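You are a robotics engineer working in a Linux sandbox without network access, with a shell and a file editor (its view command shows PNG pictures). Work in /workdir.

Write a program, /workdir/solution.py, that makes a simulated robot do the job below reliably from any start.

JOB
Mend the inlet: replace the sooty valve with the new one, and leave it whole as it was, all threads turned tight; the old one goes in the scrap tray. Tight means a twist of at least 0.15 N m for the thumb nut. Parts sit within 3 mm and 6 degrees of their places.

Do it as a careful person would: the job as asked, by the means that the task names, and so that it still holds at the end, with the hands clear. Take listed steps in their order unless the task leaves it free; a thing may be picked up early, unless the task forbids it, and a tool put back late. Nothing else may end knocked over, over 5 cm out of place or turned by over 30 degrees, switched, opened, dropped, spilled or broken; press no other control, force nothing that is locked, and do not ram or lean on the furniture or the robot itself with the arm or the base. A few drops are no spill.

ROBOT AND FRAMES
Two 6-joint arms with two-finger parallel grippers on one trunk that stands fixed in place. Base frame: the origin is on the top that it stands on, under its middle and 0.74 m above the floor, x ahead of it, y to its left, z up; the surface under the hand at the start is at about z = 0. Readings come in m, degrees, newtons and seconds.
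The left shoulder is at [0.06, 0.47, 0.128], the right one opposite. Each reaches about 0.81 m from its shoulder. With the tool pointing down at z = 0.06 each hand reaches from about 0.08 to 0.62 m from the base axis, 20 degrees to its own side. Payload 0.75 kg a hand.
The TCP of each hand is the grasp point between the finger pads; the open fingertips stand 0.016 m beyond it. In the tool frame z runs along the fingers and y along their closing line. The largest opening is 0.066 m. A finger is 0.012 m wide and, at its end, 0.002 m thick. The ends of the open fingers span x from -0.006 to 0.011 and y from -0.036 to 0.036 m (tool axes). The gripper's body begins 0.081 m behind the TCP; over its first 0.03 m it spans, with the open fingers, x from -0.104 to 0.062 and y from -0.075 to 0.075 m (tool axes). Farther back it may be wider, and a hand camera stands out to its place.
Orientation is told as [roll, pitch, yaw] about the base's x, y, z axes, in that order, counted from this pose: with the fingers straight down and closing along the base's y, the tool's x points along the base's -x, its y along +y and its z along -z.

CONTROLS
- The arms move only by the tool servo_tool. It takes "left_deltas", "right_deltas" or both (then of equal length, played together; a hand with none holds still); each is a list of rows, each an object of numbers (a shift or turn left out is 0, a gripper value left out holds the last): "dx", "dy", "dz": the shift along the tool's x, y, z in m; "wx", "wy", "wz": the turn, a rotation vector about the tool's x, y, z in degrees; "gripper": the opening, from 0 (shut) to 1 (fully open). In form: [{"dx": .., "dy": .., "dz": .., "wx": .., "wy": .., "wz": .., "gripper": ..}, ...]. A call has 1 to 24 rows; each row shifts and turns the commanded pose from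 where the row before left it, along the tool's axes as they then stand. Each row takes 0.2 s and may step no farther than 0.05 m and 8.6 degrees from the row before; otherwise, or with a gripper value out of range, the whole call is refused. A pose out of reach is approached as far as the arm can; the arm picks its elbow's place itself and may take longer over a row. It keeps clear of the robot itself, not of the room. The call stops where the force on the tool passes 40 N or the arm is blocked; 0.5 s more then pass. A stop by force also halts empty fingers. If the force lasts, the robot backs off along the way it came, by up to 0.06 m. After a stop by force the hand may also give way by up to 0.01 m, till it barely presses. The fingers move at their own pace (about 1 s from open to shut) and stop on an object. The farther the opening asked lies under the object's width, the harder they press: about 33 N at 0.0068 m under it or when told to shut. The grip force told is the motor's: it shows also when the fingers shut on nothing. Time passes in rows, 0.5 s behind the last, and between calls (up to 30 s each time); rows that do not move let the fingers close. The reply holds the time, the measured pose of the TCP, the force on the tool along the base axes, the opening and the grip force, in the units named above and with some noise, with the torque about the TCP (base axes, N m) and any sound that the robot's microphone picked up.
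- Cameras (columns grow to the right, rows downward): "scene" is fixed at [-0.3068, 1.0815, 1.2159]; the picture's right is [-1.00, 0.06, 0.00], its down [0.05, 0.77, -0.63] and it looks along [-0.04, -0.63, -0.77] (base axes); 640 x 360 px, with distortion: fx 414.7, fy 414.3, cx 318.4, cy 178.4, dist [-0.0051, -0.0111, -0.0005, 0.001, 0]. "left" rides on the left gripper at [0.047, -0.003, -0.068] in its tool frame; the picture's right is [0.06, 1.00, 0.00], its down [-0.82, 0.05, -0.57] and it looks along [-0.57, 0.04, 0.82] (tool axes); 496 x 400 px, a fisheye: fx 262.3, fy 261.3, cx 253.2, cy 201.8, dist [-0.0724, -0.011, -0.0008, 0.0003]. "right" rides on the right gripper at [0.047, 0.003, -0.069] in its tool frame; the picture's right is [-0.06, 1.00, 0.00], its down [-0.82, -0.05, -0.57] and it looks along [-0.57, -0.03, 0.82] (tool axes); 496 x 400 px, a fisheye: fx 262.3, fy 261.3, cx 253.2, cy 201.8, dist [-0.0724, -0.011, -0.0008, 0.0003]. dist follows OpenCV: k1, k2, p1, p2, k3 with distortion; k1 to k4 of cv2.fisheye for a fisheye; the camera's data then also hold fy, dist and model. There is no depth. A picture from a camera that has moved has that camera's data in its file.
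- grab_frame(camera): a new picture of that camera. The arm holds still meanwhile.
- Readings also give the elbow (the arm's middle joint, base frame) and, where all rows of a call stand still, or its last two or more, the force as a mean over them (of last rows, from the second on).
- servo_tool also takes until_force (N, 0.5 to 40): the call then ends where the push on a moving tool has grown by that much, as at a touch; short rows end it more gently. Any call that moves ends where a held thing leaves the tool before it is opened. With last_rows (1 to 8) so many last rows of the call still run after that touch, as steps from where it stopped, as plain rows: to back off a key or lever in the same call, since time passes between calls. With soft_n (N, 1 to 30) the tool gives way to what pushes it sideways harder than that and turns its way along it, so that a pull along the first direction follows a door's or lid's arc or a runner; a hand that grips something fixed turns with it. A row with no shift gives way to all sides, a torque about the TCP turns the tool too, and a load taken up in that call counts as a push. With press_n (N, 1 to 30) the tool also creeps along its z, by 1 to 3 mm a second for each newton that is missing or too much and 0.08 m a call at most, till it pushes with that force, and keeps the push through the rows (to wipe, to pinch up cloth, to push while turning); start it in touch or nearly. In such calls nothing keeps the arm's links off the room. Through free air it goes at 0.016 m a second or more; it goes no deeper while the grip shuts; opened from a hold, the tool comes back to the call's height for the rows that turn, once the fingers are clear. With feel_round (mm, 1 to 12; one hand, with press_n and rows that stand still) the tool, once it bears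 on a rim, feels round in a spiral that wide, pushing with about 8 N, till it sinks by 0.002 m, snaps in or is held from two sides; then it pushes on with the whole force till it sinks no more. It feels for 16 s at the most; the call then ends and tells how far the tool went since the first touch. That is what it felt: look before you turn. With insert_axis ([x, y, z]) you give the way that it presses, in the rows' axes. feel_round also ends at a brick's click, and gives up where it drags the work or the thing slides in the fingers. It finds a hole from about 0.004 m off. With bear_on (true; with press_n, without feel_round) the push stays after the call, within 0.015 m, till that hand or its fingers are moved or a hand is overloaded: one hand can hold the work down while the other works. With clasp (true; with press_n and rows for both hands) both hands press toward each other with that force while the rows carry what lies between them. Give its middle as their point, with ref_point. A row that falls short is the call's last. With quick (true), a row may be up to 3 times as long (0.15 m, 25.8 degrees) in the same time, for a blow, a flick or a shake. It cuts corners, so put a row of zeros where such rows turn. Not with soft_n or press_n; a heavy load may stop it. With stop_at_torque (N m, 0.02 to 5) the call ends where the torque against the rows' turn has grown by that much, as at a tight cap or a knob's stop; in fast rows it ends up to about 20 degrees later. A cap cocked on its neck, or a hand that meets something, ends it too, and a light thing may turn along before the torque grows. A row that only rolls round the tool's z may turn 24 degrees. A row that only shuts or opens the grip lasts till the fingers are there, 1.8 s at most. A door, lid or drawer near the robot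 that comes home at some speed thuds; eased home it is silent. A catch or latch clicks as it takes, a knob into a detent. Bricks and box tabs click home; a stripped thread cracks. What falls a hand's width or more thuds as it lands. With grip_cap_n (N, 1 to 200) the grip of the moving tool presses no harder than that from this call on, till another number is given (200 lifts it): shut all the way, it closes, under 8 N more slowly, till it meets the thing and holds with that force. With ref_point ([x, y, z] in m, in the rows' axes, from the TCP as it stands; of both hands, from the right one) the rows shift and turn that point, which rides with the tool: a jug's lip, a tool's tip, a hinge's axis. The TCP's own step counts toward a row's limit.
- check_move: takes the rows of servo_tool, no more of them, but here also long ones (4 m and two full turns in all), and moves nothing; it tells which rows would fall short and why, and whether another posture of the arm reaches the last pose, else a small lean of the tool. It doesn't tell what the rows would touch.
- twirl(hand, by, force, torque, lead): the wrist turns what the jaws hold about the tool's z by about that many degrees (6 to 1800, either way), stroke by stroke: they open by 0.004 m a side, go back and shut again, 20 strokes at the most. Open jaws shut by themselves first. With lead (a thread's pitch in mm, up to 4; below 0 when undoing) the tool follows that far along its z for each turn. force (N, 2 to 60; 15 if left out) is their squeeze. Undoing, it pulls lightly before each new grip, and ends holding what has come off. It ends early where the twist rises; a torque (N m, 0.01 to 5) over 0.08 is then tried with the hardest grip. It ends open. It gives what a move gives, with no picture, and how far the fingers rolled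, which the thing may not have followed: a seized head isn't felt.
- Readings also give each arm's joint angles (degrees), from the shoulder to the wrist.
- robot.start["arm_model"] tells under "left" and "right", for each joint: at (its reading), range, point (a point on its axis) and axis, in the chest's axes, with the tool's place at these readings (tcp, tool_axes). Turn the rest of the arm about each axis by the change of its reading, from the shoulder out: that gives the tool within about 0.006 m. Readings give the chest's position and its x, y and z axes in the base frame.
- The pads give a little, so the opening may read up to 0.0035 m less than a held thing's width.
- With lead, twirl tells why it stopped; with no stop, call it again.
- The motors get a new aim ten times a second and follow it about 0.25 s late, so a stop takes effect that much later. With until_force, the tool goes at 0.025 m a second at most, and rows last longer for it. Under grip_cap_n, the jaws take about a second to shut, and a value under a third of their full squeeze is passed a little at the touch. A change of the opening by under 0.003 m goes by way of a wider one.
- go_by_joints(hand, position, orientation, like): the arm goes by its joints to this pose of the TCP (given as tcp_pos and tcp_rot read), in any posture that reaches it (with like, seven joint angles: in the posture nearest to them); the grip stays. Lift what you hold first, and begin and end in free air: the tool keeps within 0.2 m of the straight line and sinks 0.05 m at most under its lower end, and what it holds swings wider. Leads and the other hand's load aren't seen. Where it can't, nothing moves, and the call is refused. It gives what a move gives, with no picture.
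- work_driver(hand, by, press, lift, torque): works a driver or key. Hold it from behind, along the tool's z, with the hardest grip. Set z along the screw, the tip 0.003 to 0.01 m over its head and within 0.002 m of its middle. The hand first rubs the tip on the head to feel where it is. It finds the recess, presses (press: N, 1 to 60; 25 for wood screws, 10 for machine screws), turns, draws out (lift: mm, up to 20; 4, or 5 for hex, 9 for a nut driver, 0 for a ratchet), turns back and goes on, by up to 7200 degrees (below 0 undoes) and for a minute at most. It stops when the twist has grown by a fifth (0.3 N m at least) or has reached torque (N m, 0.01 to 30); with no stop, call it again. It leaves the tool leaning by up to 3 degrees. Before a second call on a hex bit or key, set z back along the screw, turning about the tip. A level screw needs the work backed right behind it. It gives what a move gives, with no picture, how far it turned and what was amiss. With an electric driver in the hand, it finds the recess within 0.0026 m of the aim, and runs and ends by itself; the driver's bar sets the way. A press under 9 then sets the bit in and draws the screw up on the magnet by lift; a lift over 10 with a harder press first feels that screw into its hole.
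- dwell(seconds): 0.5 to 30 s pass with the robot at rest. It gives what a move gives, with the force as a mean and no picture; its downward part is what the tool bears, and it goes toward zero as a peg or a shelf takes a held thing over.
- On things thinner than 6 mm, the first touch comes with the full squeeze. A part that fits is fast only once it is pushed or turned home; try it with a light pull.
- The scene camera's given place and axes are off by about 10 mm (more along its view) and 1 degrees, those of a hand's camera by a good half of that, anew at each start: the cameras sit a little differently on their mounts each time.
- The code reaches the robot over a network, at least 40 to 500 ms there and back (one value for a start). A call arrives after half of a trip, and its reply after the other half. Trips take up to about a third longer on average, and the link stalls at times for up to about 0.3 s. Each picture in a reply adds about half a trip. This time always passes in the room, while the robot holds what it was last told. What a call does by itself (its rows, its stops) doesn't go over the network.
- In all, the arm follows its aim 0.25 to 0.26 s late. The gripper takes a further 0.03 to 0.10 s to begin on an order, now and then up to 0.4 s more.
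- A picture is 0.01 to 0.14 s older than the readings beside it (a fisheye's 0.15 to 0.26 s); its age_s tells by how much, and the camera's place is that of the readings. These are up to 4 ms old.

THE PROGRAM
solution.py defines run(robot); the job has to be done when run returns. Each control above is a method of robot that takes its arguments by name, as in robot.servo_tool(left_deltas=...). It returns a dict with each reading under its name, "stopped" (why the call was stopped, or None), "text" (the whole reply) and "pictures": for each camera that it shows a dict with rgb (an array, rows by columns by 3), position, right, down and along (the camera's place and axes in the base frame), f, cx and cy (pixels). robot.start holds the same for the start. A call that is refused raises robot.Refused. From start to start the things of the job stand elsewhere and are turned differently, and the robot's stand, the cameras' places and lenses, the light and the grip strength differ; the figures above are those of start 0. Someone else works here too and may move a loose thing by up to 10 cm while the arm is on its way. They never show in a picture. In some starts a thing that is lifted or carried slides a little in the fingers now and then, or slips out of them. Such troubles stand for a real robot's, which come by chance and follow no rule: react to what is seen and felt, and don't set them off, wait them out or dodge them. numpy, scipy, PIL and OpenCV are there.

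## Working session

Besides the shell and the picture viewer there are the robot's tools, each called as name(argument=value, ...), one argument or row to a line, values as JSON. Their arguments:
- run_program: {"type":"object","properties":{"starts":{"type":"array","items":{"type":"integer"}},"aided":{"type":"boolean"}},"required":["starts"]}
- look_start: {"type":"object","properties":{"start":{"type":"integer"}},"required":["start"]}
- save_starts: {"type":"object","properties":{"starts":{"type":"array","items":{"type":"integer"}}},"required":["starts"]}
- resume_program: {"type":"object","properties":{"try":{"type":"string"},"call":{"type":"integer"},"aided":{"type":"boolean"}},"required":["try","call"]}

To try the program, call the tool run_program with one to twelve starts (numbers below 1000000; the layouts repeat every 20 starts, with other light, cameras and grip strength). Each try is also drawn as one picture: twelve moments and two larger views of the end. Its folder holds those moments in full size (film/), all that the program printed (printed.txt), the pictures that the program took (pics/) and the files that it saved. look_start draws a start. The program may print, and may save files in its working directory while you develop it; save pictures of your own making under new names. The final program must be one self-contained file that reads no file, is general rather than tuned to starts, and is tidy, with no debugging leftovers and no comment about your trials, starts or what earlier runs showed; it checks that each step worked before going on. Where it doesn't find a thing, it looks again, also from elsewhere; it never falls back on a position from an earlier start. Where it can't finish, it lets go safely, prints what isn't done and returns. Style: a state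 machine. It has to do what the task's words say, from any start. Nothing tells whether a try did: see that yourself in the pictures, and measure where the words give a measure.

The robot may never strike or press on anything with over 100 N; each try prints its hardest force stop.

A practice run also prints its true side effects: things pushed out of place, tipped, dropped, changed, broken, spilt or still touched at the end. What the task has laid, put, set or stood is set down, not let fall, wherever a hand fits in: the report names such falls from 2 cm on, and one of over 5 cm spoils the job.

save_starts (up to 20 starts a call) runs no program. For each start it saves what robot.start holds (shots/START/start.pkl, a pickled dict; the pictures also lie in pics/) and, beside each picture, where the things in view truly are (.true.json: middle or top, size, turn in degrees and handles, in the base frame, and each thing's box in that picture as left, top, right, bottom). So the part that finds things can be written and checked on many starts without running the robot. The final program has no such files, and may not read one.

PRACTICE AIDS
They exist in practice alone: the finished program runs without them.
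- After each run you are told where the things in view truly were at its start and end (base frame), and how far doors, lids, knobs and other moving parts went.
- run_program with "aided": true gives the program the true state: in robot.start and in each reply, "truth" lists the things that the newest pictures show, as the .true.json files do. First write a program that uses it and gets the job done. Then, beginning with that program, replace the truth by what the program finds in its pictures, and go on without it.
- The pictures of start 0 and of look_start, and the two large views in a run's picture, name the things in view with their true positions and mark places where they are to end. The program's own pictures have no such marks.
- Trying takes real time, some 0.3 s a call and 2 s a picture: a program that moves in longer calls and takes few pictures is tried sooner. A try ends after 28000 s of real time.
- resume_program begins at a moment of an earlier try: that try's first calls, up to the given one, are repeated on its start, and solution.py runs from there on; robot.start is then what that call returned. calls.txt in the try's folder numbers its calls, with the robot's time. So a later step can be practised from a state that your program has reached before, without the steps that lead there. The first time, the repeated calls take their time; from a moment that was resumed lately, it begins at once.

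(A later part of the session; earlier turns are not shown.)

```bash
cd /workdir; cat src/65_plans.py src/75_nuts.py
```

```text
# ------------------------------------------------------------------ choosing hands, grasps and places

class Planner(Bench):
    """Weighs the ways of taking a part from where it is to where it is wanted.

    Holds that have led to trouble count as dearer from then on.
    """

    def __init__(self, robot):
        super().__init__(robot)
        self.setbacks, self.attempt = Counter(), []

    def ease(self, arm, T, lift=0.0):
        """The cost of working at the tool pose T, and up to lift above it; infinite if the arm cannot."""
        q = arm.rough_joints(T)
        if not (arm.allows(q, 1.5) and (not lift or arm.allows(arm.rough_joints(raised(T, lift))))):
            return np.inf
        q = np.degrees(q)
        return (max(0, 60 - q[2]) / 12 + max(0, abs(q[5]) - 110) / 30 + abs(q[5]) / 400
                + max(0, 35 - q[4]) / 10 + max(0, abs(q[3]) - 70) / 40 + max(0, abs(q[0]) - 100) / 10)

    def crowding(self, obstacles, T, opening, graze=0.0):
        """The cost of the lack of room round a hand that comes to T along its fingers."""
        room = min(self.room(obstacles, T @ shift(0, 0, -back), opening) for back in (0, 0.02))
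        return max(0, 0.006 - room) * 400 if room + graze > 0.001 else np.inf

    def options(self, part, holds, places, lift, picking=False):
        """For each hold (arm, grasp) that can work at one of the places (cost, pose): the least cost and that pose."""
        found, obstacles = {}, {arm: self.obstacles(arm, [part], hands=False) for arm in self.arms}
        for arm, grasp in holds:
            best = (np.inf, None)
            poses = [(cost + more, T @ skew) for cost, T in places for more, skew in grasp.skews[:None if picking else 1]]
            for cost, T in sorted(poses, key=least):
                if cost < best[0] - 0.1 and (T @ grasp.T)[2, 2] < -0.35:
                    cost += self.ease(arm, T @ grasp.T, lift)
                    if cost < best[0] - 0.1:
                        best = min(best, (cost + self.crowding(obstacles[arm], T @ grasp.T, grasp.opening, grasp.graze), T), key=least)
            if best[0] < np.inf:
                found[arm, grasp] = best[0] + grasp.cost / 2 + self.setbacks[arm, grasp] + self.setbacks[arm, part], best[1]
        return found

    def sources(self, part):
        """The holds in which a part can be taken up as it lies."""
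        holds = [(arm, grasp) for arm in self.arms for grasp in part.grasps if grasp.firm or not self.seated(part)]
        return self.options(part, holds, [(0, part.place)], 0.03 if self.seated(part) and part not in self.nuts else 0.012, True)

    def plan(self, part, places, lift, seating=False):
        """The best way to take a part to one of the places, or None: the holds (arm, grasp, pose of the part) and that place.

        A part that lies so that no grasp serves both ends is passed from one hand to the other in the air.
        """
        sources, places = self.sources(part), [(cost, T @ twin) for cost, T in places for twin in part.twins]
        targets = self.options(part, [hold for hold in sources if hold[1].firm or not seating], places, lift)
        if targets:
            key = min(targets, key=lambda key: sources[key][0] + targets[key][0])
            return [(*key, sources[key][1])], targets[key][1]
        takers = [arm for arm in self.arms if any(giver is not arm for giver, _ in sources)]
        targets = self.options(part, [(arm, grasp) for arm in takers for grasp in part.grasps if grasp.firm], places, lift)
        pairs = sorted(((sources[a][0] + targets[b][0], a, b) for a in sources for b in targets if a[0] is not b[0]), key=least)
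        ways = []
        for cost, (giver, first), (taker, second) in pairs:
            giving = [(shape, inverse(T)) for width in (first.width, first.opening) for shape, T in hand_shapes(first.T, width)]
            cost += max(self.crowding(giving, second.T, width) for width in (second.width, second.opening))
            if cost < np.inf:
                more, T = self.meeting(part, giver, first, taker, second)
                ways.append((cost + more, [(giver, first, sources[giver, first][1]), (taker, second, T)], targets[taker, second][1]))
                if len(ways) >= 6 and min(way[0] for way in ways) < np.inf or len(ways) >= 20:
                    break
        return min((way for way in ways if way[0] < np.inf), key=least, default=[None])[1:] or None

    def stepping_stone(self, part, *errand):
        """A free place to which one hand can take a part; if it can be, one from which the errand can be planned."""
        was, sources, found = part.place, self.sources(part), []
        places = [(cost / 2 + 2 * bool(k) + 3 * self.chance.random(), T) for cost, spot in self.parking(part)
                  for k, T in self.attitudes(part, spot) if distance(T, was)[0] > 0.04]
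        for _, T in sorted(places, key=least) if sources else ():
            if self.options(part, sources, [(0, T @ twin) for twin in part.twins], 0.02):
                part.put(Table, T)
                way = self.plan(part, *errand)
                part.put(Table, was)
                found.insert(0 if way else len(found), T)
                if way or len(found) == 10:
                    break
        return found[0] if found else None

    def attitudes(self, part, spot):
        """The poses in which a part may be laid down on a spot, numbered by the side that it lies on."""
        return [(k, part.resting(turn(Z, yaw) @ R, spot[:2, 3], self.ground(spot[:3, 3])))
                for k, R in enumerate(part.lying) for yaw in range(0, 360, 45)]

    def improvise(self, part):
        """Adds to a part's grasps the roomiest of many narrow ones with the very fingertips, for the tight spot that it lies in."""
        obstacles, found = self.obstacles(self.arms[0], [part], hands=False), []
        for like in self.chance.choice(part.grasps, 6000):
            spin = turn(Z, self.chance.uniform(-15, 15) * (part in self.nuts))
            R = spin @ like.T @ turn(Y, self.chance.uniform(-40, 40))
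            grasp = Grasp(apply(spin, like.contact), R[:3, 2], R[:3, 1], (0.0045, 0, 0.013), like.width, like.width + 0.006, 3, graze=0.0035)
            T = part.place @ grasp.T
            if T[2, 2] < -0.35 and min(self.ease(arm, T, 0.012) for arm in self.arms) < 6:
                room = min(self.room(obstacles, T @ shift(0, 0, -back), grasp.opening) for back in (0, 0.02))
                if room > -0.0015 and self.room([(part.shape, inverse(part.place))], T, grasp.opening) > 0.001:
                    found.append((-room, grasp))
        part.grasps = part.grasps + [grasp for _, grasp in sorted(found, key=least)[:20]]

    def meeting(self, part, giver, first, taker, second):
        """The best pose in the air for passing a part from one grasp to another, and its cost."""
        level = aligning(first.T[:3, 2] - second.T[:3, 2], taker.side * Y) @ shift(-second.contact)
        turns = [turn(Z, yaw) @ turn(X, pitch) @ turn(Y, roll) @ level
                 for yaw in (-30, 0, 30) for pitch in (-20, 0, 20) for roll in range(0, 360, 30)]
        turns = [R for R in turns if max((R @ grasp.T)[2, 2] for grasp in (first, second)) < 0.2]
        poses = []
        for R, p in itertools.product(turns, itertools.product((-0.1, -0.02), (-0.12, 0, 0.12, 0.2), (0.13, 0.18, 0.24))):
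            T = shift(p) @ R
            cost = 15 * p[2] + (self.ground(np.array(p)) > BOARD_TOP) + self.ease(giver, T @ first.T)
            if cost < np.inf:
                poses.append((cost + self.ease(taker, T @ second.T) + self.ease(taker, T @ second.T @ shift(0, 0, -0.04)) / 4, T))
        obstacles = self.obstacles(giver, [part], hands=False)
        for cost, T in sorted(poses, key=least):
            if cost < np.inf and all(self.room(obstacles, T @ grasp.T @ shift(0, 0, -back), grasp.opening) > 0.015
                                     for grasp in (first, second) for back in (0, 0.04)):
                return cost, T
        return np.inf, None

    def parking(self, part):
        """Free places for a part, with their costs: near by, and away from the mast, the table's edge and the new valve."""
        places = []
        for x, y in [*itertools.product((-0.165, -0.21), np.arange(-0.28, 0.29, 0.04)),
                     *itertools.product((-0.08, 0, 0.07), (-0.33, 0.33)), (0.07, -0.16), (0.07, -0.2)]:
            T = part.resting(np.eye(4), (x, y), self.ground(np.array([x, y, 0])))
            others = [(other, other.shape.clearance(apply(inverse(other.place) @ T, part.skin), 0.15))
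                      for other in self.parts if other is not part and not other.lost and other.carrier is Table]
            from_base = apply(inverse(self.arms[0].base), (x, y, 0))
            from_mast = np.linalg.norm(from_base[:2])
            if from_base[0] > 0.02 and from_mast > 0.16 and all(room > (0.012 if other is self.tray else 0.045) for other, room in others):
                near = sum(max(0, 0.15 - room) for other, room in others if other is self.new)
                over_tray = np.mean([self.in_tray(p) for p in np.linspace(part.place[:3, 3], T[:3, 3], 10)])
                places.append((4 * np.linalg.norm((x, y) - part.middle[:2]) + 15 * near + 2 * over_tray + 15 * max(0, 0.24 - from_mast)
                               + 10 * max(0, 0.1 - from_base[0]) + 0.5 * (x > 0.05), T))
        return places

    def vantages(self, spot, height):
        """Arms and tool poses from which a spot is in plain sight, the handiest first."""
        found = []
        for arm, yaw, aside in itertools.product(self.arms, range(0, 360, 30), (0.5, 0.1)):
            T = downward(spot + height * Z, yaw) @ shift(aside * height, 0, 0)
            cost, eye = self.ease(arm, T) + (0.5 - aside) + distance(T, arm.pose)[0], apply(T, arm.calibration.mount[:3, 3])
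            if cost < np.inf:
                obstacles = self.obstacles(arm, hands=False)
                hidden = any(shape.hides(apply(back, eye), apply(back, [spot + 0.02 * Z]), 0.003)[0] for shape, back in obstacles[1:])
                if self.room(obstacles, T, FULL_OPENING) > 0.012:
                    found.append((cost + 4 * hidden, arm, T))
        return [option[1:] for option in sorted(found, key=least)]
# ------------------------------------------------------------------ turning the nuts

SWING = 150             # the wrist rolls from this many degrees on one side to as many on the other
STROKE = PITCH * SWING / 180
TIGHT = 0.27            # N m, well over the 0.15 asked for


class Fitter(Hands):
    """Turning a nut that stands on a stud, stroke by stroke."""

    def height(self, nut):
        return nut.offset[2, 3] - NUT_SEATS[0][2, 3]

    def gauge(self, arm, nut):
        """Measures how high a nut stands on its stud."""
        fit = self.fit_part(arm, self.look(arm), nut, nut.place, spread((0.0004, 0.0004, 0.003), 0.5), 8)
        if fit.good < 20 or fit.share < 0.45:
            nut.lose()
            raise Trouble("a thumb nut is not seen on its stud")
        nut.offset = raised(nut.offset, (fit.place - nut.place)[2, 3])
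        note('gauge', round(1000 * self.height(nut), 1))

    def on_stud(self, arm, nut, grasp):
        """The nut's pose on its stud, turned like the hand."""
        like = arm.pose @ inverse(grasp.T)
        return shift(nut.place[:3, 3]) @ aligning(like[:3, 2], Z) @ pose(like[:3, :3])

    def regrip(self, arm, nut, grasp, roll, gauge, force=30):
        """Lets go of the nut, rolls the wrist back and grips it anew."""
        arm.grip(0.03)
        if not arm.roll(roll):
            raise Trouble(f"the {arm.name} hand cannot turn freely")
        self.housing.unsettle(0.0003)
        if gauge:
            self.gauge(arm, nut)
        arm.settle(self.on_stud(arm, nut, grasp) @ grasp.T, 0.0012)
        arm.grip(0, force)
        note('grip', arm.width, mm(gap(arm.pose, self.on_stud(arm, nut, grasp) @ grasp.T))[:3], arm.twist)
        if abs(arm.width - grasp.width + 0.001) > 0.004:
            raise Trouble("the fingers missed a thumb nut")

    def comes_off(self, arm, nut, grasp):
        """Pulls lightly at the gripped nut: takes it if it comes, and eases off if it holds."""
        before, place = arm.pose, self.on_stud(arm, nut, grasp)
        self.move(arm, arm.line(raised(before, 0.005), 0.003), touching=True)
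        self.housing.unsettle(0.001)
        note('pull', mm(gap(arm.pose, before))[:3], arm.width, arm.twist)
        if (arm.pose - before)[2, 3] < 0.0025:
            arm.servo(arm.rows_to(arm.joints(before)))
            return False
        nut.put(arm, arm.pose @ inverse(before) @ place)
        self.hold(arm, nut, grasp)
        return True

    def take_off(self, nut):
        [(arm, grasp, _)], place = self.approach(nut, self.parking(nut), 0.02)
        for stroke in range(16):
            self.regrip(arm, nut, grasp, SWING, gauge=stroke % 3 == 0)
            arm.roll(-SWING)
            nut.offset = raised(nut.offset, STROKE)
            if (self.height(nut) > THREAD + STROKE / 2 or stroke > 8) and self.comes_off(arm, nut, grasp):
                self.lift(arm, 0.015)
                return self.set_down(arm, place)
        raise Trouble("a thumb nut does not come off")

    def turn_on(self, arm):
        """One stroke clockwise; False if the nut came to a stop."""
        return all(arm.roll(to, 8, stop_at_torque=0.12) for to in (0, SWING)) and arm.twist < 0.12

    def put_on(self, nut):
        """Puts a nut on a free stud and turns it, and lets go only when its thread has caught."""
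        arm, place = self.fetch(nut, [(0, self.housing.pose @ seat) for seat in self.seats(nut)], 0.018, seating=True)
        seat = min(self.seats(nut), key=lambda seat: distance(self.housing.pose @ seat, place)[0])
        for _ in range(3):
            seat = min((seat @ turn(Z, yaw) for yaw in range(0, 360, 5)),
                       key=lambda T: abs(np.degrees(arm.joints(self.tool_for(nut, self.housing.pose @ T))[5]) + SWING))
            self.put_over_studs(arm, seat)
            if np.linalg.norm(nut.offset[:2, 3]) > 0.0025 or angle(nut.offset[:3, 2], -Z) > 5:
                raise Trouble("a thumb nut sits askew in the fingers")
            self.turn_on(arm)
            self.check_hold(arm)
            nut.put(self.housing, self.housing.pose @ raised(seat, nut.place[2, 3] - seat[2, 3]))
            note('true', self.height(nut))
            if self.height(nut) < THREAD + STROKE or not self.comes_off(arm, nut, nut.grasp):
                return self.withdraw(arm, 0.03)
            self.lift(arm, 0.012)
        raise Trouble("a thumb nut does not catch its thread")

    def wring(self, arm):
        """Turns a seated nut on, a little at a time, till the twist is enough."""
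        for _ in range(12):
            arm.roll(np.degrees(arm.aim[5]) + 3)
            note('wring', np.degrees([arm.aim[5], arm.q[5]]).round(1), arm.twist, arm.width)
            if arm.twist >= TIGHT or arm.aim[5] > JOINT_HIGH[5]:
                break
        return arm.twist >= TIGHT

    def run_down(self, nut):
        """Turns a nut down its stud and tight."""
        [(arm, grasp, _)], _ = self.approach(nut, [(0, nut.place)], 0)
        stops = 0
        for stroke in range(14):
            self.regrip(arm, nut, grasp, -SWING + 17 * stops, gauge=stroke % 3 == 0 or stops, force=30 + 5 * stops)
            self.move(arm, arm.line(raised(arm.pose, -0.002), 0.003), touching=True)
            before, free = arm.q[5], self.turn_on(arm)
            nut.offset = raised(nut.offset, PITCH * (before - arm.q[5]) / (2 * np.pi))
            if free:
                continue
            stops += 1
            if self.height(nut) < 0.002 and self.wring(arm):
                arm.roll(np.degrees(arm.q[5]))
                self.withdraw(arm, 0.03)
                self.housing.unsettle(0.001)
                self.gauge(arm, nut)
                return self.height(nut) < 0.0015
            if stops == 4:
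                break
        self.withdraw(arm, 0.03)
        return False
```

```bash
cd /workdir; cat src/80_job.py; cat src/30_parts.py
```

```text
# ------------------------------------------------------------------ the job

class Job(Fitter):
    """The state machine: each state is a method that gives the name of the next."""

    def __init__(self, robot):
        super().__init__(robot)
        self.robot, self.surveyed, self.laid = robot, False, False
        self.tight, self.troubles, self.errands, self.looked = [], [], [], []

    def run(self, state="find_bench"):
        while state != "end":
            try:
                state = getattr(self, state)()
            except Awkward as awkward:
                self.errands.append(awkward.args)
                state = "rearrange" if len(self.errands) < 12 else "give_up"
            except (Trouble, self.robot.Refused) as trouble:
                print(f"{state}: {trouble}")
                note('TROUBLE', trouble)
                self.troubles.append(state)
                state = "give_up" if self.troubles.count(state) > 5 or len(self.troubles) > 15 else "recover"

    def find_bench(self):
        """Finds the housing roughly, in the first pictures or from farther viewpoints."""
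        pictures = self.robot.start["pictures"]
        for arm in self.arms:
            arm.measure_mount(View(pictures[arm.name]))
        views = [(View(pictures[arm.name], arm.gains), arm.camera) for arm in self.arms]
        for x in (0.22, 0.36, None):
            score, bench = max((find_plate(*seen, (0.1, 0.5), (-0.25, 0.25), range(-30, 31, 10)) for seen in views),
                               key=lambda found: found[0])
            if score > 0.45:
                break
            if x is None:
                print("Nothing is done: the housing is not to be seen.")
                return "end"
            for arm in self.arms:
                arm.follow(arm.line(downward((x, 0.14 * arm.side, 0.34))))
            views = [(arm.picture(), arm.camera) for arm in self.arms]
        for arm in self.arms:
            arm.calibration.bench = bench
        return "survey"

    def survey(self):
        """Each arm looks at the housing from two sides, which shows how the arm is bent."""
        for arm in self.arms[::-1]:
            self.take_turn(arm)
            self.travel(arm, self.reachable(arm, self.housing.pose @ downward((0.01, 0.06 * arm.side, 0.24))))
            self.find_housing(arm, first=not self.surveyed)
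            self.travel(arm, self.reachable(arm, self.housing.pose @ downward((0, 0.06 * arm.side, 0.2), -70 * arm.side)))
            self.look(arm)
        self.surveyed = True
        return "choose"

    def choose(self):
        """The step that the state of the parts calls for."""
        if any(part.lost for part in self.parts):
            return "search"
        if self.seated(self.old):
            if any(map(self.seated, self.nuts)):
                return "unscrew"
            return "lift_manifold" if self.seated(self.manifold) else "scrap_old"
        steps = [("scrap_old", self.laid and self.in_tray(self.old.middle)), ("fit_valve", self.seated(self.new)),
                 ("fit_manifold", self.seated(self.manifold)),
                 ("tighten", all(nut in self.tight for nut in self.nuts if self.seated(nut))),
                 ("start_nut", all(map(self.seated, self.nuts)))]
        return next((step for step, done in steps if not done), "inspect")

    def search(self):
        """Looks for a lost part from one more place: near where it was, closely at what resembles it, then all over."""
        part = next(part for part in self.parts if part.lost)
        if part.leads is None:
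            last = part.middle * (1, 1, 0)
            spots = sorted((np.array([x, y, 0]) for x in (0.07, -0.13, -0.3) for y in (-0.36, -0.18, 0, 0.18, 0.36)),
                           key=lambda spot: np.linalg.norm(spot - last))
            part.leads, self.looked = [(spot, 0.23) for spot in [last, last] + 2 * spots], []
        if not part.leads:
            print(f"search: the {part.name} is nowhere to be seen")
            return "give_up"
        spot, height = part.leads.pop(0)
        before = [T for seen, was, T in self.looked if np.linalg.norm(seen - spot) < 0.03 and was == height]
        for arm, goal in self.vantages(spot, height):
            if all(distance(goal, T)[1] > 80 for T in before):
                self.looked.append((spot, height, goal))
                self.take_turn(arm)
                self.travel(arm, goal, FULL_OPENING)
                view = self.look(arm)
                if not (self.find_on_housing(arm, view, part) or self.locate(arm, view, part, plainly=height > 0.2)):
                    known = [seen for seen, was, *_ in self.looked + part.leads if was < 0.2]
                    hints = [p for p in view.hints if sum(np.linalg.norm(p - seen) < 0.04 for seen in known) < 2]
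                    part.leads[:0] = [(p, 0.12) for p in hints[:2]]
                note('found', part.name, not part.lost, mm(six(part.place)))
                break
        return "choose"

    def rearrange(self):
        """Lays a part that cannot be taken where it is wanted in a better place first."""
        part = self.errands[-1][0]
        if self.seated(part):
            raise Trouble(f"no hand reaches the {part.name}")
        if part is self.old and self.in_tray(part.middle):
            self.laid = True
            return "choose"
        if not self.sources(part):
            self.improvise(part)
        place = self.stepping_stone(*self.errands[-1])
        if place is None:
            raise Trouble(f"no hand can get at the {part.name} as it lies")
        self.set_down(*self.fetch(part, [(0, place)], 0.02))
        return "choose"

    def unscrew(self):
        self.take_off(next(filter(self.seated, self.nuts)))
        return "choose"

    def lift_manifold(self):
        self.set_down(*self.fetch(self.manifold, self.parking(self.manifold), 0.02))
        return "choose"

    def scrap_old(self):
        places = [(0.2 * k + yaw % 180 / 60, self.tray.place @ self.old.resting(turn(Z, yaw) @ R, (0, 0), TRAY_FLOOR))
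                  for k, R in enumerate(self.old.lying) for yaw in (0, 180)]
        self.laid = False
        arm, place = self.fetch(self.old, places, 0.04)
        in_tray, aside = inverse(self.tray.place) @ place, 0.03 * self.tool_for(self.old, place)[:3, 0] * (1, 1, 0)
        if not any(self.locate(arm, self.hover(arm, shift(aside) @ place, height), self.tray) for height in (0.045, 0.1)):
            self.tray.lose()
            raise Trouble("the scrap tray is not where it was")
        self.set_down(arm, self.tray.place @ in_tray)
        self.locate(arm, self.look(arm), self.tray)
        self.laid = all(map(self.in_tray, apply(self.old.place, 0.9 * self.old.shape.corners)))
        return "choose"

    def fit_valve(self):
        self.seat_flange(self.new, VALVE_SEAT)
        return "choose"

    def fit_manifold(self):
        self.seat_flange(self.manifold, MANIFOLD_SEAT)
        return "choose"

    def start_nut(self):
        self.put_on(next(nut for nut in self.nuts if not self.seated(nut)))
        return "choose"

    def tighten(self):
        nut = next(nut for nut in self.nuts if self.seated(nut) and nut not in self.tight)
        if self.run_down(nut):
            self.tight.append(nut)
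            return "choose"
        if self.height(nut) > 0.002:
            self.take_off(nut)
        raise Trouble("a thumb nut did not come tight")

    def inspect(self):
        """Sees that the old valve still lies in the tray, and takes the hands away."""
        arm = self.arms[int(self.tray.middle[1] < self.arms[0].base[1, 3])]
        self.take_turn(arm)
        self.travel(arm, self.reachable(arm, downward((*self.tray.middle[:2], 0.2))), FULL_OPENING)
        view = self.look(arm)
        for part in (self.tray, self.old):
            if not self.locate(arm, view, part):
                part.lose()
        if self.choose() != "inspect":
            raise Trouble("the sooty valve is not seen in the tray")
        self.travel(arm, self.home(arm))
        print("Done: the new valve is in, both nuts are tight and the sooty valve lies in the scrap tray.")
        return "end"

    def recover(self):
        """Frees both hands, and looks the housing over anew."""
        self.setbacks.update(self.attempt)
        self.attempt = []
        for arm in sorted(self.arms, key=lambda arm: arm.load is not None):
            self.free_hand(arm)
            self.travel(arm, self.home(arm))
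        return "survey"

    def free_hand(self, arm):
        part = arm.load
        if part:
            arm.grip(0, 35)
            if arm.width > max(part.grasp.width / 2, 0.002):
                self.move(arm, arm.line(self.reachable(arm, raised(arm.pose, 0.03)), 0.006))
                self.measure_hold(arm, self.look(arm))
                return self.put_away(arm)
            part.lose()
        if distance(arm.pose, self.home(arm))[0] > 0.05:
            self.withdraw(arm, arm.width + 0.01 if arm.squeeze > 3 else arm.width)
        arm.load = None

    def give_up(self):
        """Lowers what is held till it rests, lets go and tells what is left."""
        for arm in self.arms:
            try:
                if arm.load:
                    self.touch_down(arm, arm.pose, arm.pose[2, 3])
                    self.release(arm, Table, arm.load.place)
                self.free_hand(arm)
                self.travel(arm, self.home(arm))
            except (Trouble, self.robot.Refused) as trouble:
                print(f"give_up: {trouble}")
        left = [("the sooty valve is not in the scrap tray", self.in_tray(self.old.middle) and not self.old.lost),
                ("the new valve is not fitted", self.seated(self.new)),
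                ("the manifold is not on its seat", self.seated(self.manifold)),
                ("the nuts have not both been tightened", len(self.tight) == len(self.nuts))]
        print("Not finished:", "; ".join(text for text, done in left if not done) or "the last check failed")
        return "end"


def run(robot):
    Job(robot).run()
# ------------------------------------------------------------------ the parts
# The bench frame has its origin on the table under the housing as it first stands, y along the studs
# and x against the red arrow. A part's frame has its origin in the face that it is seated on.

STUD_Y = 0.038
BOARD, PLATE, TRAY = (0.12, 0.26), (0.062, 0.07), (0.054, 0.074)
BOARD_TOP, PLATE_TOP, PORT_TOP, STUD_TOP, TRAY_FLOOR = 0.012, 0.0225, 0.104, 0.127, 0.004
VALVE_THICK, MANIFOLD_THICK = 0.007, 0.006
FLANGE = rounded(0.023, 0.050, 0.014)
NUT_HEIGHT, NUT_HEAD, THREAD, PITCH = 0.036, 0.012, 0.0065, 0.001
PIPE_HEIGHT, PIPE_RADIUS, PIPE_BEND = 0.024, 0.013, 0.018
ALONG_Y, ALONG_X = turn(X, -90), turn(Y, 90)

HOUSING = Shape(
    [prism(rounded(*PLATE, 0.002), BOARD_TOP + 0.002, PLATE_TOP, "blue"),
     prism(rounded(0.019, 0.048, 0.012), 0.05, PORT_TOP),
     block((-0.024, 0.024), (-0.03, 0.03), (PLATE_TOP, 0.05)),
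     prism(ring(0.031, n=12), -0.042, 0.042, at=shift(0, 0, 0.053) @ ALONG_Y),
     prism(ring(0.008, n=8), -0.07, 0.07, at=shift(0, 0, 0.053) @ ALONG_Y)]
    + [prism(ring(0.003, 0, y, 8), PORT_TOP, STUD_TOP) for y in (-STUD_Y, STUD_Y)],
    [Mark(np.array([(-0.060, 0), (-0.042, -0.016), (-0.042, 0.016)]), PLATE_TOP, "red", "blue")])


def stud_holes(z, colour):
    return [Mark(ring(0.0035, 0, y), z, None, colour) for y in (-STUD_Y, STUD_Y)]


def valve_shape(colour, marks=()):
    cage = [(s * w, y, z) for s in (-1, 1) for y in (-0.016, 0.016) for w, z in ((0.013, 0), (0.002, -0.026))]
    return Shape([prism(FLANGE, 0, VALVE_THICK, colour), Lump(cage)], marks)


def tray_shape():
    rim = rounded(*TRAY, 0.008)
    walls = [rim[side * rim[:, k] > TRAY[k] - 0.0035] for k in (0, 1) for side in (-1, 1)]
    return Shape([prism(0.96 * rim, 0.001, TRAY_FLOOR, "yellow")] + [prism(wall, 0, 0.028, "yellow") for wall in walls])


NEW_VALVE = valve_shape("red", [Mark(rounded(0.0106, 0.0136, 0.002), VALVE_THICK, None, "red"), *stud_holes(VALVE_THICK, "red")])
SOOTY_VALVE, SCRAP_TRAY = valve_shape("soot"), tray_shape()
MANIFOLD = Shape(
    [prism(FLANGE, 0, MANIFOLD_THICK, "grey"),
     Lump(np.vstack([apply(shift(-PIPE_BEND, 0, MANIFOLD_THICK) @ turn(Y, -a), np.c_[ring(PIPE_RADIUS, PIPE_BEND, n=20), np.zeros(20)])
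                     for a in range(0, 91, 15)]), "grey"),
     prism(ring(PIPE_RADIUS), -0.030, -PIPE_BEND, "grey", shift(0, 0, PIPE_HEIGHT) @ ALONG_X),
     prism(ring(0.0145), -0.052, -0.030, "dark", shift(0, 0, PIPE_HEIGHT) @ ALONG_X)],
    stud_holes(MANIFOLD_THICK, "grey"))
NUT = Shape([prism(ring(0.0108), NUT_HEIGHT - NUT_HEAD, NUT_HEIGHT, "brass"),
             prism(ring(0.006), 0, NUT_HEIGHT - NUT_HEAD, "brass")],
            [Mark(ring(0.0032), NUT_HEIGHT, None, "brass")])

VALVE_SEAT = shift(0, 0, PORT_TOP)
MANIFOLD_SEAT = raised(VALVE_SEAT, VALVE_THICK)
NUT_SEATS = [shift(0, y, MANIFOLD_THICK) @ MANIFOLD_SEAT for y in (STUD_Y, -STUD_Y)]

TABLE_EDGE, WALL = -0.4, -0.645
GROUND = Shape([block((-0.6, 0.6), (-0.8, 0.8), (-0.1, 0)), prism(rounded(*BOARD, 0.002), 0, BOARD_TOP)])
POSTS = Shape([block((x - 0.015, x + 0.015), (y - 0.004, y + 0.004), (0, 0.042), "wood")
               for x in (-0.055, 0.055) for y in (0.149, 0.201)])
# The hands keep out of the places of the leaflet, the manual, the mug and the wall.
LEAFLET = Shape([Lump([(x, y, z) for y in (-0.32, 0.32) for x, z in ((0.146, 0), (0.275, 0.27), (0.4, 0.27), (0.4, 0))])])
SURROUNDINGS = Shape([block((0.13, 0.4), (-0.49, -0.31), (0, 0.02)), block((0.22, 0.4), (WALL, -0.49), (0, 0.11)),
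                      block((-0.8, 0.8), (-0.8, WALL), (0, 0.8))])
# In the base frame: the mast and the feet of the arms.
STAND = Shape([prism(ring(0.048, n=10), 0, 0.08), prism(ring(0.035, n=10), 0, 0.8)]
              + [lump for y in (-0.47, 0.47) for lump in (prism(ring(0.112, 0.06, y, 10), 0, 0.03), prism(ring(0.08, 0.06, y, 10), 0, 0.17),
                                                         block((-0.15, 0.06), (y - 0.06, y + 0.06), (0, 0.08)))])

# The finger on the tool's +y side, with y counted from half the opening.
FINGER_LINES = [((0.00905, -0.00063, 0.01425), (0.0007, -0.00075, 0.01399), (0, -1, 1), 6),
                ((-0.0011, -0.00049, 0.01297), (-0.02366, 0.00581, -0.04888), (-1, -1, 0), 20),
                ((0.00936, 0.00164, 0.01302), (0.0183, 0.02157, -0.03223), (1, 1, 0.5), 20)]
FINGER = Shape([Lump([(x, y, 0.015) for x in (0.0003, 0.0092) for y in (-0.0006, 0.0012)]
                     + [(x, y, -0.05) for x in (-0.0245, 0.022) for y in (0.006, 0.029)]),
                prism(ring(0.014, n=10), 0.007, 0.03, at=shift(0.017, 0, -0.053) @ ALONG_Y),
                block((-0.03, 0.022), (0.007, 0.035), (-0.081, -0.05))])
# Hand and wrist behind the fingers, with a margin.
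HAND = Shape([block((-0.109, 0.067), (-0.08, 0.08), (-0.14, -0.076)),
              block((0.025, 0.07), (-0.025, 0.025), (-0.08, -0.058)),
              prism(ring(0.06, n=8), -0.25, -0.14)])
HAND_SKIN, FINGER_SKIN = HAND.skin(0.014), np.vstack([FINGER.skin(0.006), FINGER.lumps[0].corners])


def finger_poses(width):
    return [pose(np.diag([1.0, side, 1.0]), (0, side * width / 2, 0)) for side in (1, -1)]


def hand_shapes(tool, width):
    return [(HAND, tool)] + [(FINGER, tool @ F) for F in finger_poses(width)]


class Grasp:
    """A way to hold a part: the point of the pads given by pad lies on contact.

    Only a firm grasp takes the part off its seat or puts it there.
    The hand may come at the part askew by one of the angles in skews, since the closing fingers square it.
    In a tight spot the fingertips may graze what is next to the part.
    """

    def __init__(self, contact, approach, closing, pad, width, opening, cost, firm=False, skews=(0,), graze=0.0):
        R = np.array([np.cross(closing, approach), closing, approach]).T
        self.contact, self.T = np.asarray(contact), pose(R, np.asarray(contact) - R @ pad)
        self.width, self.opening, self.cost, self.firm, self.graze = width, opening, cost, firm, graze
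        self.skews = [(abs(skew) / 25, shift(contact) @ turn(Y, skew) @ shift(-self.contact)) for skew in skews]


def turned(direction, axis, degrees):
    return turn(axis, degrees)[:3, :3] @ direction


def flange_grasps(thick, leans):
    """Grasps across the width of a flange near its ends, and pinches of its corners."""
    grasps = []
    for end, side in itertools.product((1, -1), repeat=2):
        grasps += [Grasp((0, 0.028 * end, thick / 2), turned(-Z, X, -lean * end), side * X, (0.004, 0, 0.008), 0.046, 0.06, 1.5)
                   for lean in leans]
        grasps += [Grasp((0.014 * edge, 0.031 * end, thick / 2), turned(-edge * X, Z, lean * end * edge), side * Z,
                         (0.004, 0, 0.008), thick, 0.034, 1.0 + abs(lean - 20) / 50, skews=(0, -20, 20, -38, 38))
                   for edge in (1, -1) for lean in (-20, 0, 20, 40, 60)]
    return grasps


VALVE_GRASPS = flange_grasps(VALVE_THICK, (45, 90, 135, 160)) + [
    Grasp((0, y, VALVE_THICK / 2), turned(-Z, X, lean), side * X, (0.004, 0, 0.008), 0.046, 0.06, abs(lean) / 20 + abs(y) * 60, True)
    for y in (0, -0.012, 0.012) for lean in (0, -12, 12, -22, 22, -32, 32) for side in (1, -1)] + [
    Grasp((0, 0, -0.011), turned(Z, Y, lean), side * Y, (0.004, 0, 0.009), 0.032, 0.046, 2.5)
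    for lean in (0, -30, 30, -55, 55) for side in (1, -1)]
MANIFOLD_GRASPS = flange_grasps(MANIFOLD_THICK, (45, 90, 135, 180)) + [
    Grasp((-0.012, 0, PIPE_HEIGHT - 0.002), turned(-Z, Y, lean), side * Y, (0.003, 0, 0.004), 0.026, 0.042, abs(lean) / 10, abs(lean) < 20)
    for lean in (0, -15, 15, -30, 30) for side in (1, -1)] + [
    Grasp((-0.041, 0, PIPE_HEIGHT), turned(turned(X, Y, lean), X, roll), turned(side * Y, X, roll), (0.004, 0, 0.007), 0.029, 0.043, 2.5)
    for lean in (0, 35, 70) for roll in range(0, 360, 45) for side in (1, -1)]
NUT_GRASPS = [
    Grasp((0, 0, z), turned(turned(-Z, Y, lean), Z, yaw), turned(side * Y, Z, yaw), pad, width, width + 0.011, cost, not lean)
    for z, pad, width, leans, cost in [(0.03, (0, 0, 0.001), 0.022, [0], 0),
                                       (0.03, (0.004, 0, 0.008), 0.022, [38, 50, 78, 105], 1.0),
                                       (0.008, (0.004, 0, 0.012), 0.012, [78, 105, 130, 170], 1.5)]
    for lean in leans for yaw in range(0, 360, 30) for side in ((1, -1) if lean else (1,))] + [
    Grasp((0, 0, NUT_HEIGHT / 2), turned(X, Z, yaw), side * Z, (0.004, 0, 0.0135), NUT_HEIGHT, 0.046, 3)
    for yaw in range(0, 360, 15) for side in (1, -1)]


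class Table:
    pose = np.eye(4)


class Part:
    """A loose part, carried by the table, the housing or an arm.

    lying lists the directions of the part that may point down when it lies about.
    Its twins are the poses that are just as good; its flips are those that look much the same.
    """

    def __init__(self, name, shape, colour, grasps, symmetry, lying, doubt=spread(0.004, 5), flips=()):
        self.name, self.shape, self.colour, self.grasps = name, shape, colour, grasps
        self.flips = [shift(shape.lumps[0].middle) @ turn(axis, 180) @ shift(-shape.lumps[0].middle) for axis in flips]
        self.lying = [aligning(np.asarray(down, float), -Z) for down in lying]
        self.twins = [turn(Z, 360 * k / symmetry) for k in range(symmetry)]
        self.skin = shape.skin(0.006)
        self.doubt = around(self.skin.mean(0), doubt)
        self.carrier, self.offset, self.grasp, self.lost, self.leads = Table, np.eye(4), None, True, None

    @property
    def place(self):
        return self.carrier.pose @ self.offset

    @property
    def middle(self):
        return apply(self.place, self.skin.mean(0))

    def put(self, carrier, place):
        self.carrier, self.offset, self.lost, self.leads = carrier, inverse(carrier.pose) @ place, False, None

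    def lose(self):
        self.put(Table, self.place)
        self.lost = True

    def nearest_twin(self, place, like):
        return min((place @ twin for twin in self.twins), key=lambda T: distance(T, like)[1])

    def resting(self, R, p, height):
        """The pose turned by R in which the part rests at p on ground of that height."""
        corners = apply(R, self.shape.corners)
        middle = (corners.min(0) + corners.max(0)) / 2
        return shift(*(np.asarray(p)[:2] - middle[:2]), height - corners[:, 2].min()) @ R
```

```bash
cd /workdir; ls runs | tail -30; for r in runs/022_*; do echo == $r; grep -E "over|seen|home|TROUBLE" $r/notes.txt | cut -c1-150; done | head -230
```

```text
017_start7
017_start8
017_start9
018_start9
019_start10
020_start10
021_start13
021_start14
021_start15
021_start16
021_start17
021_start18
021_start19
021_start20
021_start22
021_start23
021_start26
021_start30
022_start41
022_start42
022_start43
022_start44
022_start45
022_start46
022_start47
022_start48
022_start49
022_start50
022_start51
022_start52
== runs/022_start41
204 TROUBLE dropped the new valve
204 == recover
276 over [-0.4 0.1 5.9 0. 0.3 0.]
278 seen [0.3 0.3 -4.5 0.1 -0.1 0.] felt -4.8
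280 home [-0.1 -0.3 1.9 0.1 -0.1 0.1]
302 over [-0.2 -1.3 2.3 -0.3 -0.1 0.]
304 seen [0. -0.1 -5.3 0.1 0.2 0.] felt -5.6
307 home [0. 0.8 0.1 0.4 -0.1 0.1]
326 TROUBLE dropped the thumb nut
326 == recover
402 over [0.1 0. 1.6 0. 0.1 -0.4]
404 seen [-0.4 -0.2 -4. 0.4 -0.9 0.] felt -3.2
494 over [-0.7 -0.4 -3.1 -0.4 0.2 0.1]
496 seen [-0.2 0.5 -4.1 0.9 -0.6 0.] felt -3.4
515 over [0.3 0.4 0.4 -0.1 0. 0.1]
517 seen [0.1 0.2 -4.2 0.4 -0.7 0.3] felt -4.2
== runs/022_start42
180 TROUBLE dropped the sooty valve
180 == recover
262 over [0.8 -0.1 6.7 0.1 -0.2 -0.1]
264 seen [1.1 1.2 3.1 1. -0.2 0.] felt 2.9
272 over [2. 0.5 5.5 0.2 -0.1 0.]
274 seen [1.7 0.9 3.1 0.8 -0.1 0.1] felt 3.0
282 over [-1. 0.5 5.9 -0.1 0.1 0.]
284 seen [-0.8 1.2 3.1 1. -0.6 0.1] felt 3.1
292 over [1.7 -1.3 5.7 0. -0.1 -0.1]
294 seen [1.9 0.1 0.4 0. 0.1 -0.1] felt 0.3
302 over [-0.4 0.8 4.9 -0.2 0.1 -0.2]
304 seen [0.1 1.9 3.2 0.7 -0.2 0.3] felt 3.2
312 over [-0.8 -1.5 3.6 -0.2 0.2 0.1]
314 seen [-0.4 -0.5 -5.7 0.1 0.1 0.1] felt -5.4
316 home [0.5 -0.2 3. 0.3 -0.1 -0.1]
342 over [0.7 0.3 3.8 0. -0.1 0.]
344 seen [-0.4 -0.3 -4.9 -0.1 0.1 0.] felt -5.0
347 home [-0.5 -0.2 1.6 -0.2 0. -0.1]
371 over [-0.5 0. -1.5 -0.1 0.1 0.]
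373 seen [-0.4 -0.2 -4.5 0.9 -0.5 0.] felt -4.1
466 over [-0.3 0.2 2.4 0.1 -0.1 0.1]
468 seen [-0.2 0.9 0.6 -1.3 0.4 -0.1] felt 1.1
476 over [0.9 0.1 3.3 0.1 0. 0.2]
478 seen [1.3 0.9 0.7 -2.7 3.7 0.5] felt -0.4
483 over [-0.9 0.2 1.9 -0.1 -0.1 -0.2]
485 seen [-1.5 0.3 1.4 -1.9 2.2 0.6] felt 1.3
489 over [0.9 -0.9 3.4 0. 0. -0.1]
491 seen [0.5 -1.1 -2.8 -0.7 -0.5 0.] felt -2.9
491 TROUBLE a thumb nut sits askew in the fingers
491 == recover
538 over [1. -0.8 1.9 -0.1 0. 0.]
540 seen [0.5 0. -2.5 -0.1 -0.3 -0.7] felt -2.3
== runs/022_start43
124 TROUBLE dropped the thumb nut
124 == recover
224 over [-0.1 -0.2 5.6 -0.1 0.1 0.1]
226 seen [1.1 2. 2.9 1.2 -0.8 -0.1] felt 2.9
234 over [1.8 0.2 5.2 0.1 -0.2 -0.1]
236 seen [2.7 2.5 2.7 1.2 -0.9 0.] felt 2.9
244 over [-1.5 -0.5 5.2 -0.3 0.1 -0.1]
246 seen [-0.7 2. 2.8 1.3 -0.6 0.] felt 2.8
254 over [-0.6 -0.5 4.8 -0.1 0.1 0.1]
256 seen [0.6 0. -4.2 0.2 -0.4 0.] felt -4.0
259 home [0. -0.1 0.3 0.1 -0.1 -0.1]
282 over [0. -0.2 1.8 0.1 0.1 0.]
284 seen [-0.1 0.2 -5.9 0.1 0.1 0.] felt -5.8
287 home [0.2 -0.3 0. -0.3 -0.1 0.]
309 over [0. 0.4 2.2 0.2 0.1 0.]
311 seen [-0.3 -0.4 -2.7 0.7 -0.1 0.1] felt -2.6
326 over [-0.2 0.2 2.7 0. 0. 0.1]
328 seen [-0.1 -0.3 -3.9 -0.4 -0.4 0.1] felt -3.9
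432 over [-0.2 0. 4.6 -0.3 0.1 0.]
434 seen [-0.2 -0.6 -4. -1.4 -0.1 -0.6] felt -2.9
== runs/022_start44
205 over [-0.2 0. 5. 0. 0.1 0.]
207 seen [0. 0. -4. -0.2 0.4 0.] felt -4.1
210 home [0.3 0.2 0. -0.1 -0.1 0.]
234 over [-0.4 1.4 3.5 0.2 0.2 0.]
236 seen [1.1 -0.6 0.1 0.1 -0.3 0.4] felt 0.0
244 over [0.8 0.3 2.7 0. 0.1 0.]
246 seen [1.4 -0.9 0.1 0. -0.1 0.] felt -0.1
254 over [-2.1 -1. 3.4 -0.3 -0.2 0.]
256 seen [-1.7 0.7 -4. -0.1 -0.1 0.] felt -4.0
259 home [-0.7 -0.9 0. -0.4 -0.1 -0.1]
278 over [0. 0.3 3.1 0.1 -0.1 0.]
280 seen [0.9 -0.3 -0.3 3.1 0.3 0.] felt -0.8
283 TROUBLE dropped the thumb nut
283 == recover
336 TROUBLE the thumb nut is not seen in the other hand
336 == recover
392 over [-0.3 -0.2 2.1 -0.1 -0.1 0.]
394 seen [0.6 0.4 -3.6 0.4 -0.7 0.3] felt -4.0
512 over [0.4 -0.9 1. -0.2 -0.1 0.]
514 seen [0.3 -1.1 -0.7 -0.3 -0.2 -0.1] felt -0.3
521 over [1.4 0.4 2.1 0.1 0. 0.1]
523 seen [2.2 0.1 -0.2 0.8 -0.7 0.1] felt -0.4
528 over [-1.4 0.6 2.5 -0.1 0. -0.2]
530 seen [-0.4 0.5 -2.2 0.4 -0.1 -0.1] felt -1.8
536 over [0.5 -0.6 2.5 0.1 0.1 0.1]
538 seen [1.8 -2.1 -0.3 0.9 -0.3 0.2] felt -0.4
544 over [-0.1 0.8 2.4 -0.1 -0.1 0.1]
546 seen [-0.6 0.3 -2.6 0. 0.2 -0.4] felt -2.5
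== runs/022_start45
197 over [0. 0.2 6.2 0.1 0. 0.]
199 seen [0.3 -0.2 -3.3 -0.2 -0.2 0.1] felt -3.2
201 home [0.1 0.3 2.5 -0.1 -0.1 0.]
225 over [-1.1 0.2 1.9 -0.1 0.2 0.1]
227 seen [-0.2 0.1 -2.5 0.1 0.1 0.1] felt -2.5
230 home [-0.1 -0.4 0.5 0.2 -0.1 0.1]
254 over [0.6 0.3 3.5 -0.2 -0.1 0.]
256 seen [0.2 0. -3.6 0.1 0. -0.2] felt -3.8
343 over [-0.2 -0.1 2.1 0. 0. 0.1]
345 seen [0.8 -0.1 -3.6 0.2 -0.4 -0.1] felt -3.3
== runs/022_start46
178 TROUBLE dropped the sooty valve
178 == recover
239 over [-0.4 -0.2 5.8 0. 0. 0.1]
241 seen [-1.2 0.6 -5.9 -0.1 -0.2 -0.3] felt -6.0
244 home [0.2 -0.2 -0.1 -0.2 -0.2 -0.2]
267 over [-0.1 0. 1.9 0. 0.1 0.]
269 seen [1.4 -1.6 0.5 -0.7 -0.5 0.] felt 0.6
275 over [1.2 0.2 3.1 -0.1 0. 0.1]
277 seen [2.4 -1. 0.3 -0.6 -0.5 0.2] felt 0.2
284 over [-1.1 0.3 2.8 -0.2 -0.1 -0.1]
286 seen [-0.1 -0.7 -2.6 -0.4 -0.2 0.] felt -2.6
288 home [0. -0.6 3.4 -0.2 -0.2 -0.1]
312 over [-0.3 0.4 1. 0.3 0.1 -0.4]
314 seen [-0.4 -0.1 -4.7 -0.8 -0.6 0.1] felt -4.8
400 over [-0.3 -0.2 2.4 0. 0.1 0.1]
402 seen [0.2 -0.3 -4.2 0.1 -0.4 -0.5] felt -4.5
== runs/022_start47
133 TROUBLE dropped the thumb nut
133 == recover
234 over [-0.3 -0.1 5.5 0.1 0. -0.3]
236 seen [0.4 2.5 3. 0.9 -0.3 0.3] felt 3.0
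244 over [0.8 -0.1 5. -0.1 0. 0.]
246 seen [1.6 0.5 0.2 0. 0.1 0.] felt 0.2
254 over [-0.8 0.4 5.9 0.1 -0.2 -0.1]
256 seen [-0.4 1.9 2.9 0.8 -0.3 0.] felt 2.9
264 over [0.6 -1.5 6.5 0. 0. 0.]
266 seen [0.6 0.3 -2.5 0.3 0.2 0.] felt -2.4
268 home [-0.1 -0.9 1.8 0.2 0.1 0.]
288 over [0.4 -0.1 2.3 0. -0.1 0.]
290 seen [0.2 0.3 -2.8 0.2 0.2 0.1] felt -2.9
293 home [0.4 0.3 -0.3 0.5 -0.1 0.1]
317 over [0.2 0.8 2.1 0.2 0. 0.]
319 seen [0.5 0.7 -4.8 0. -0.9 0.] felt -4.7
401 over [0.9 -0.1 2.5 -0.1 -0.2 0.1]
403 seen [0.6 0.8 -1.7 -0.2 0.1 -0.1] felt -1.8
411 over [0.4 -0.8 2.4 -0.2 0.1 -0.3]
413 seen [0.3 0.3 -3.6 0.1 -0.7 0.4] felt -3.8
== runs/022_start48
169 TROUBLE dropped the manifold
169 == recover
257 over [0.8 0.4 7.1 0. 0. 0.1]
259 seen [-0.2 -0.1 -0.6 -0.6 0.1 0.1] felt -1.1
267 over [2.8 -0.5 8.9 -0.5 0. 0.]
269 seen [4.3 -2.7 2.4 -1. -0.7 -0.2] felt 2.4
277 over [-0.7 -0.8 7.2 -0.3 -0.2 0.]
279 seen [-0.8 -0.9 2.5 -0.8 -0.7 0.] felt 2.2
286 over [0.6 -1. 6.3 -0.1 0.1 0.1]
288 seen [0.9 -2.1 2.6 -1. -0.2 -0.1] felt 2.5
296 over [-0.4 1.3 7.1 0. 0.1 0.]
298 seen [-1.4 0.7 -4.4 0.3 0.4 -0.2] felt -4.1
301 home [-0.3 -0.8 -0.3 0. -0.2 -0.2]
326 over [-0.3 -0.2 2.7 -0.2 0.1 0.1]
328 seen [-1. -0.1 -10.7 -0.3 0.1 0.2] felt -10.4
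331 home [-1.3 0. 2. 0.4 -0.2 0.1]
358 over [-0.3 -0.1 3. 0. 0. 0.1]
360 seen [0.4 0. -0.9 0.4 -0.3 0.2] felt -1.1
368 over [0.8 -0.1 3.3 0. 0. 0.]
370 seen [1.3 0.2 -1. 0. -0.3 0.] felt -1.0
377 over [-1.1 0. 2.4 -0.1 -0.1 0.]
379 seen [-1.3 0.1 0.1 -0.3 0. 0.3] felt 0.1
385 over [0.9 -0.8 2. 0. 0.1 -0.1]
387 seen [1.6 -1.2 -0.5 -0.5 -0.5 0.6] felt 0.4
395 over [0.2 0.9 2.1 -0.1 -0.1 -0.1]
397 seen [0.6 1. -4.5 -0.9 -0.4 0.3] felt -4.1
488 over [-0.3 -0.8 2. -0.1 0.1 0.]
490 seen [0.4 0.5 -1.1 0. 0.1 0.1] felt -1.1
498 over [1.9 0.5 1.9 0.1 -0.2 0.]
500 seen [0.3 1. -2.8 0.5 0.7 -0.1] felt -2.6
== runs/022_start49
204 over [-0.3 0.1 6.2 0.1 0. 0.1]
206 seen [0.3 0. -2.5 -0.3 -0.5 0.] felt -2.6
208 home [0.5 -0.2 3.4 -0.4 0. -0.2]
232 over [0.4 0. 2.3 -0.1 -0.1 -0.1]
234 seen [-0.1 -0.2 -4.4 -0.2 0. 0.] felt -4.4
237 home [-0.5 1.1 0.8 -0.1 -0.1 0.1]
260 over [0.6 0.2 2.4 0. 0. 0.]
262 seen [0.2 -0.7 -3.3 -1. -0.6 -0.5] felt -3.1
369 over [0.4 -0.8 3.3 -0.2 0. 0.1]
371 seen [-0.1 -0.3 -4. -0.4 -0.5 -0.4] felt -4.0
== runs/022_start50
231 over [0.1 -0.3 6.1 0.2 -0.1 -0.3]
233 seen [-0.1 1.5 2.7 0.6 -0.4 0.] felt 2.8
241 over [1.1 0.3 6.2 0.1 0.1 -0.3]
243 seen [2.7 3.1 2.1 2.8 -1.4 -0.1] felt 5.9
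251 over [-0.9 0.2 5.2 -0.1 -0.1 0.]
253 seen [-0.1 -0.1 -5. 0.1 -0.1 0.] felt -5.2
256 home [0.9 0. 0.5 0.4 -0.2 0.]
280 over [-0.3 0. 2.9 0.1 0. -0.2]
282 seen [0.4 -0.2 -4. -0.3 -0.1 0.1] felt -3.4
284 home [0.1 -0.4 1.6 -0.3 -0.1 -0.1]
303 over [0.4 -0.1 2.6 -0.1 0. 0.2]
305 seen [0. -0.2 -4.8 -0.6 -0.6 0.1] felt -5.0
399 over [-0.1 -1.3 -3.6 -0.5 0.3 -0.3]
401 seen [0.7 -0.1 -3.8 1.6 -1.2 0.2] felt -3.5
== runs/022_start51
144 TROUBLE dropped the manifold
144 == recover
222 over [0.6 0.9 4.9 0.2 -0.3 0.]
224 seen [0.1 -0.5 -4.1 -0.1 -0.1 -0.2] felt -4.2
227 home [-0.2 -1.5 0.1 -0.6 0.1 -0.1]
270 over [0. 0. 2.1 -0.1 0. 0.1]
272 seen [-1.6 -1.2 -5.7 -0.4 -0.5 0.1] felt -5.8
274 home [0. -0.1 2. 0.2 -0.2 0.1]
299 over [0.1 0.8 2.8 0.1 0. 0.]
301 seen [-0.2 -0.9 -2.7 -0.6 0.3 0.2] felt -2.2
393 over [0.2 0.4 2.2 0.1 0. -0.1]
395 seen [1. -0.1 -2.9 0.2 -0.4 -0.1] felt -2.9
== runs/022_start52
212 over [0. 0.8 5.8 0.1 -0.1 -0.1]
214 seen [1. 2.5 3. 0.8 -0.8 0.2] felt 2.9
217 over [1.1 0.1 4.8 0. 0. -0.1]
219 seen [2.4 2.2 3. 0.9 -0.7 0.2] felt 2.9
227 over [-1.3 1.1 6.4 0.1 0. 0.]
229 seen [-0.8 2.4 3.1 0.7 -0.1 0.1] felt 3.1
235 over [1. -0.9 5.1 -0.1 0. 0.2]
237 seen [1.2 0.1 0.1 -0.3 -0.5 0.3] felt -0.1
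242 over [-0.1 1.2 5.3 0. -0.2 -0.1]
244 seen [0.9 3.2 3. 0.9 -0.9 -0.1] felt 3.0
```

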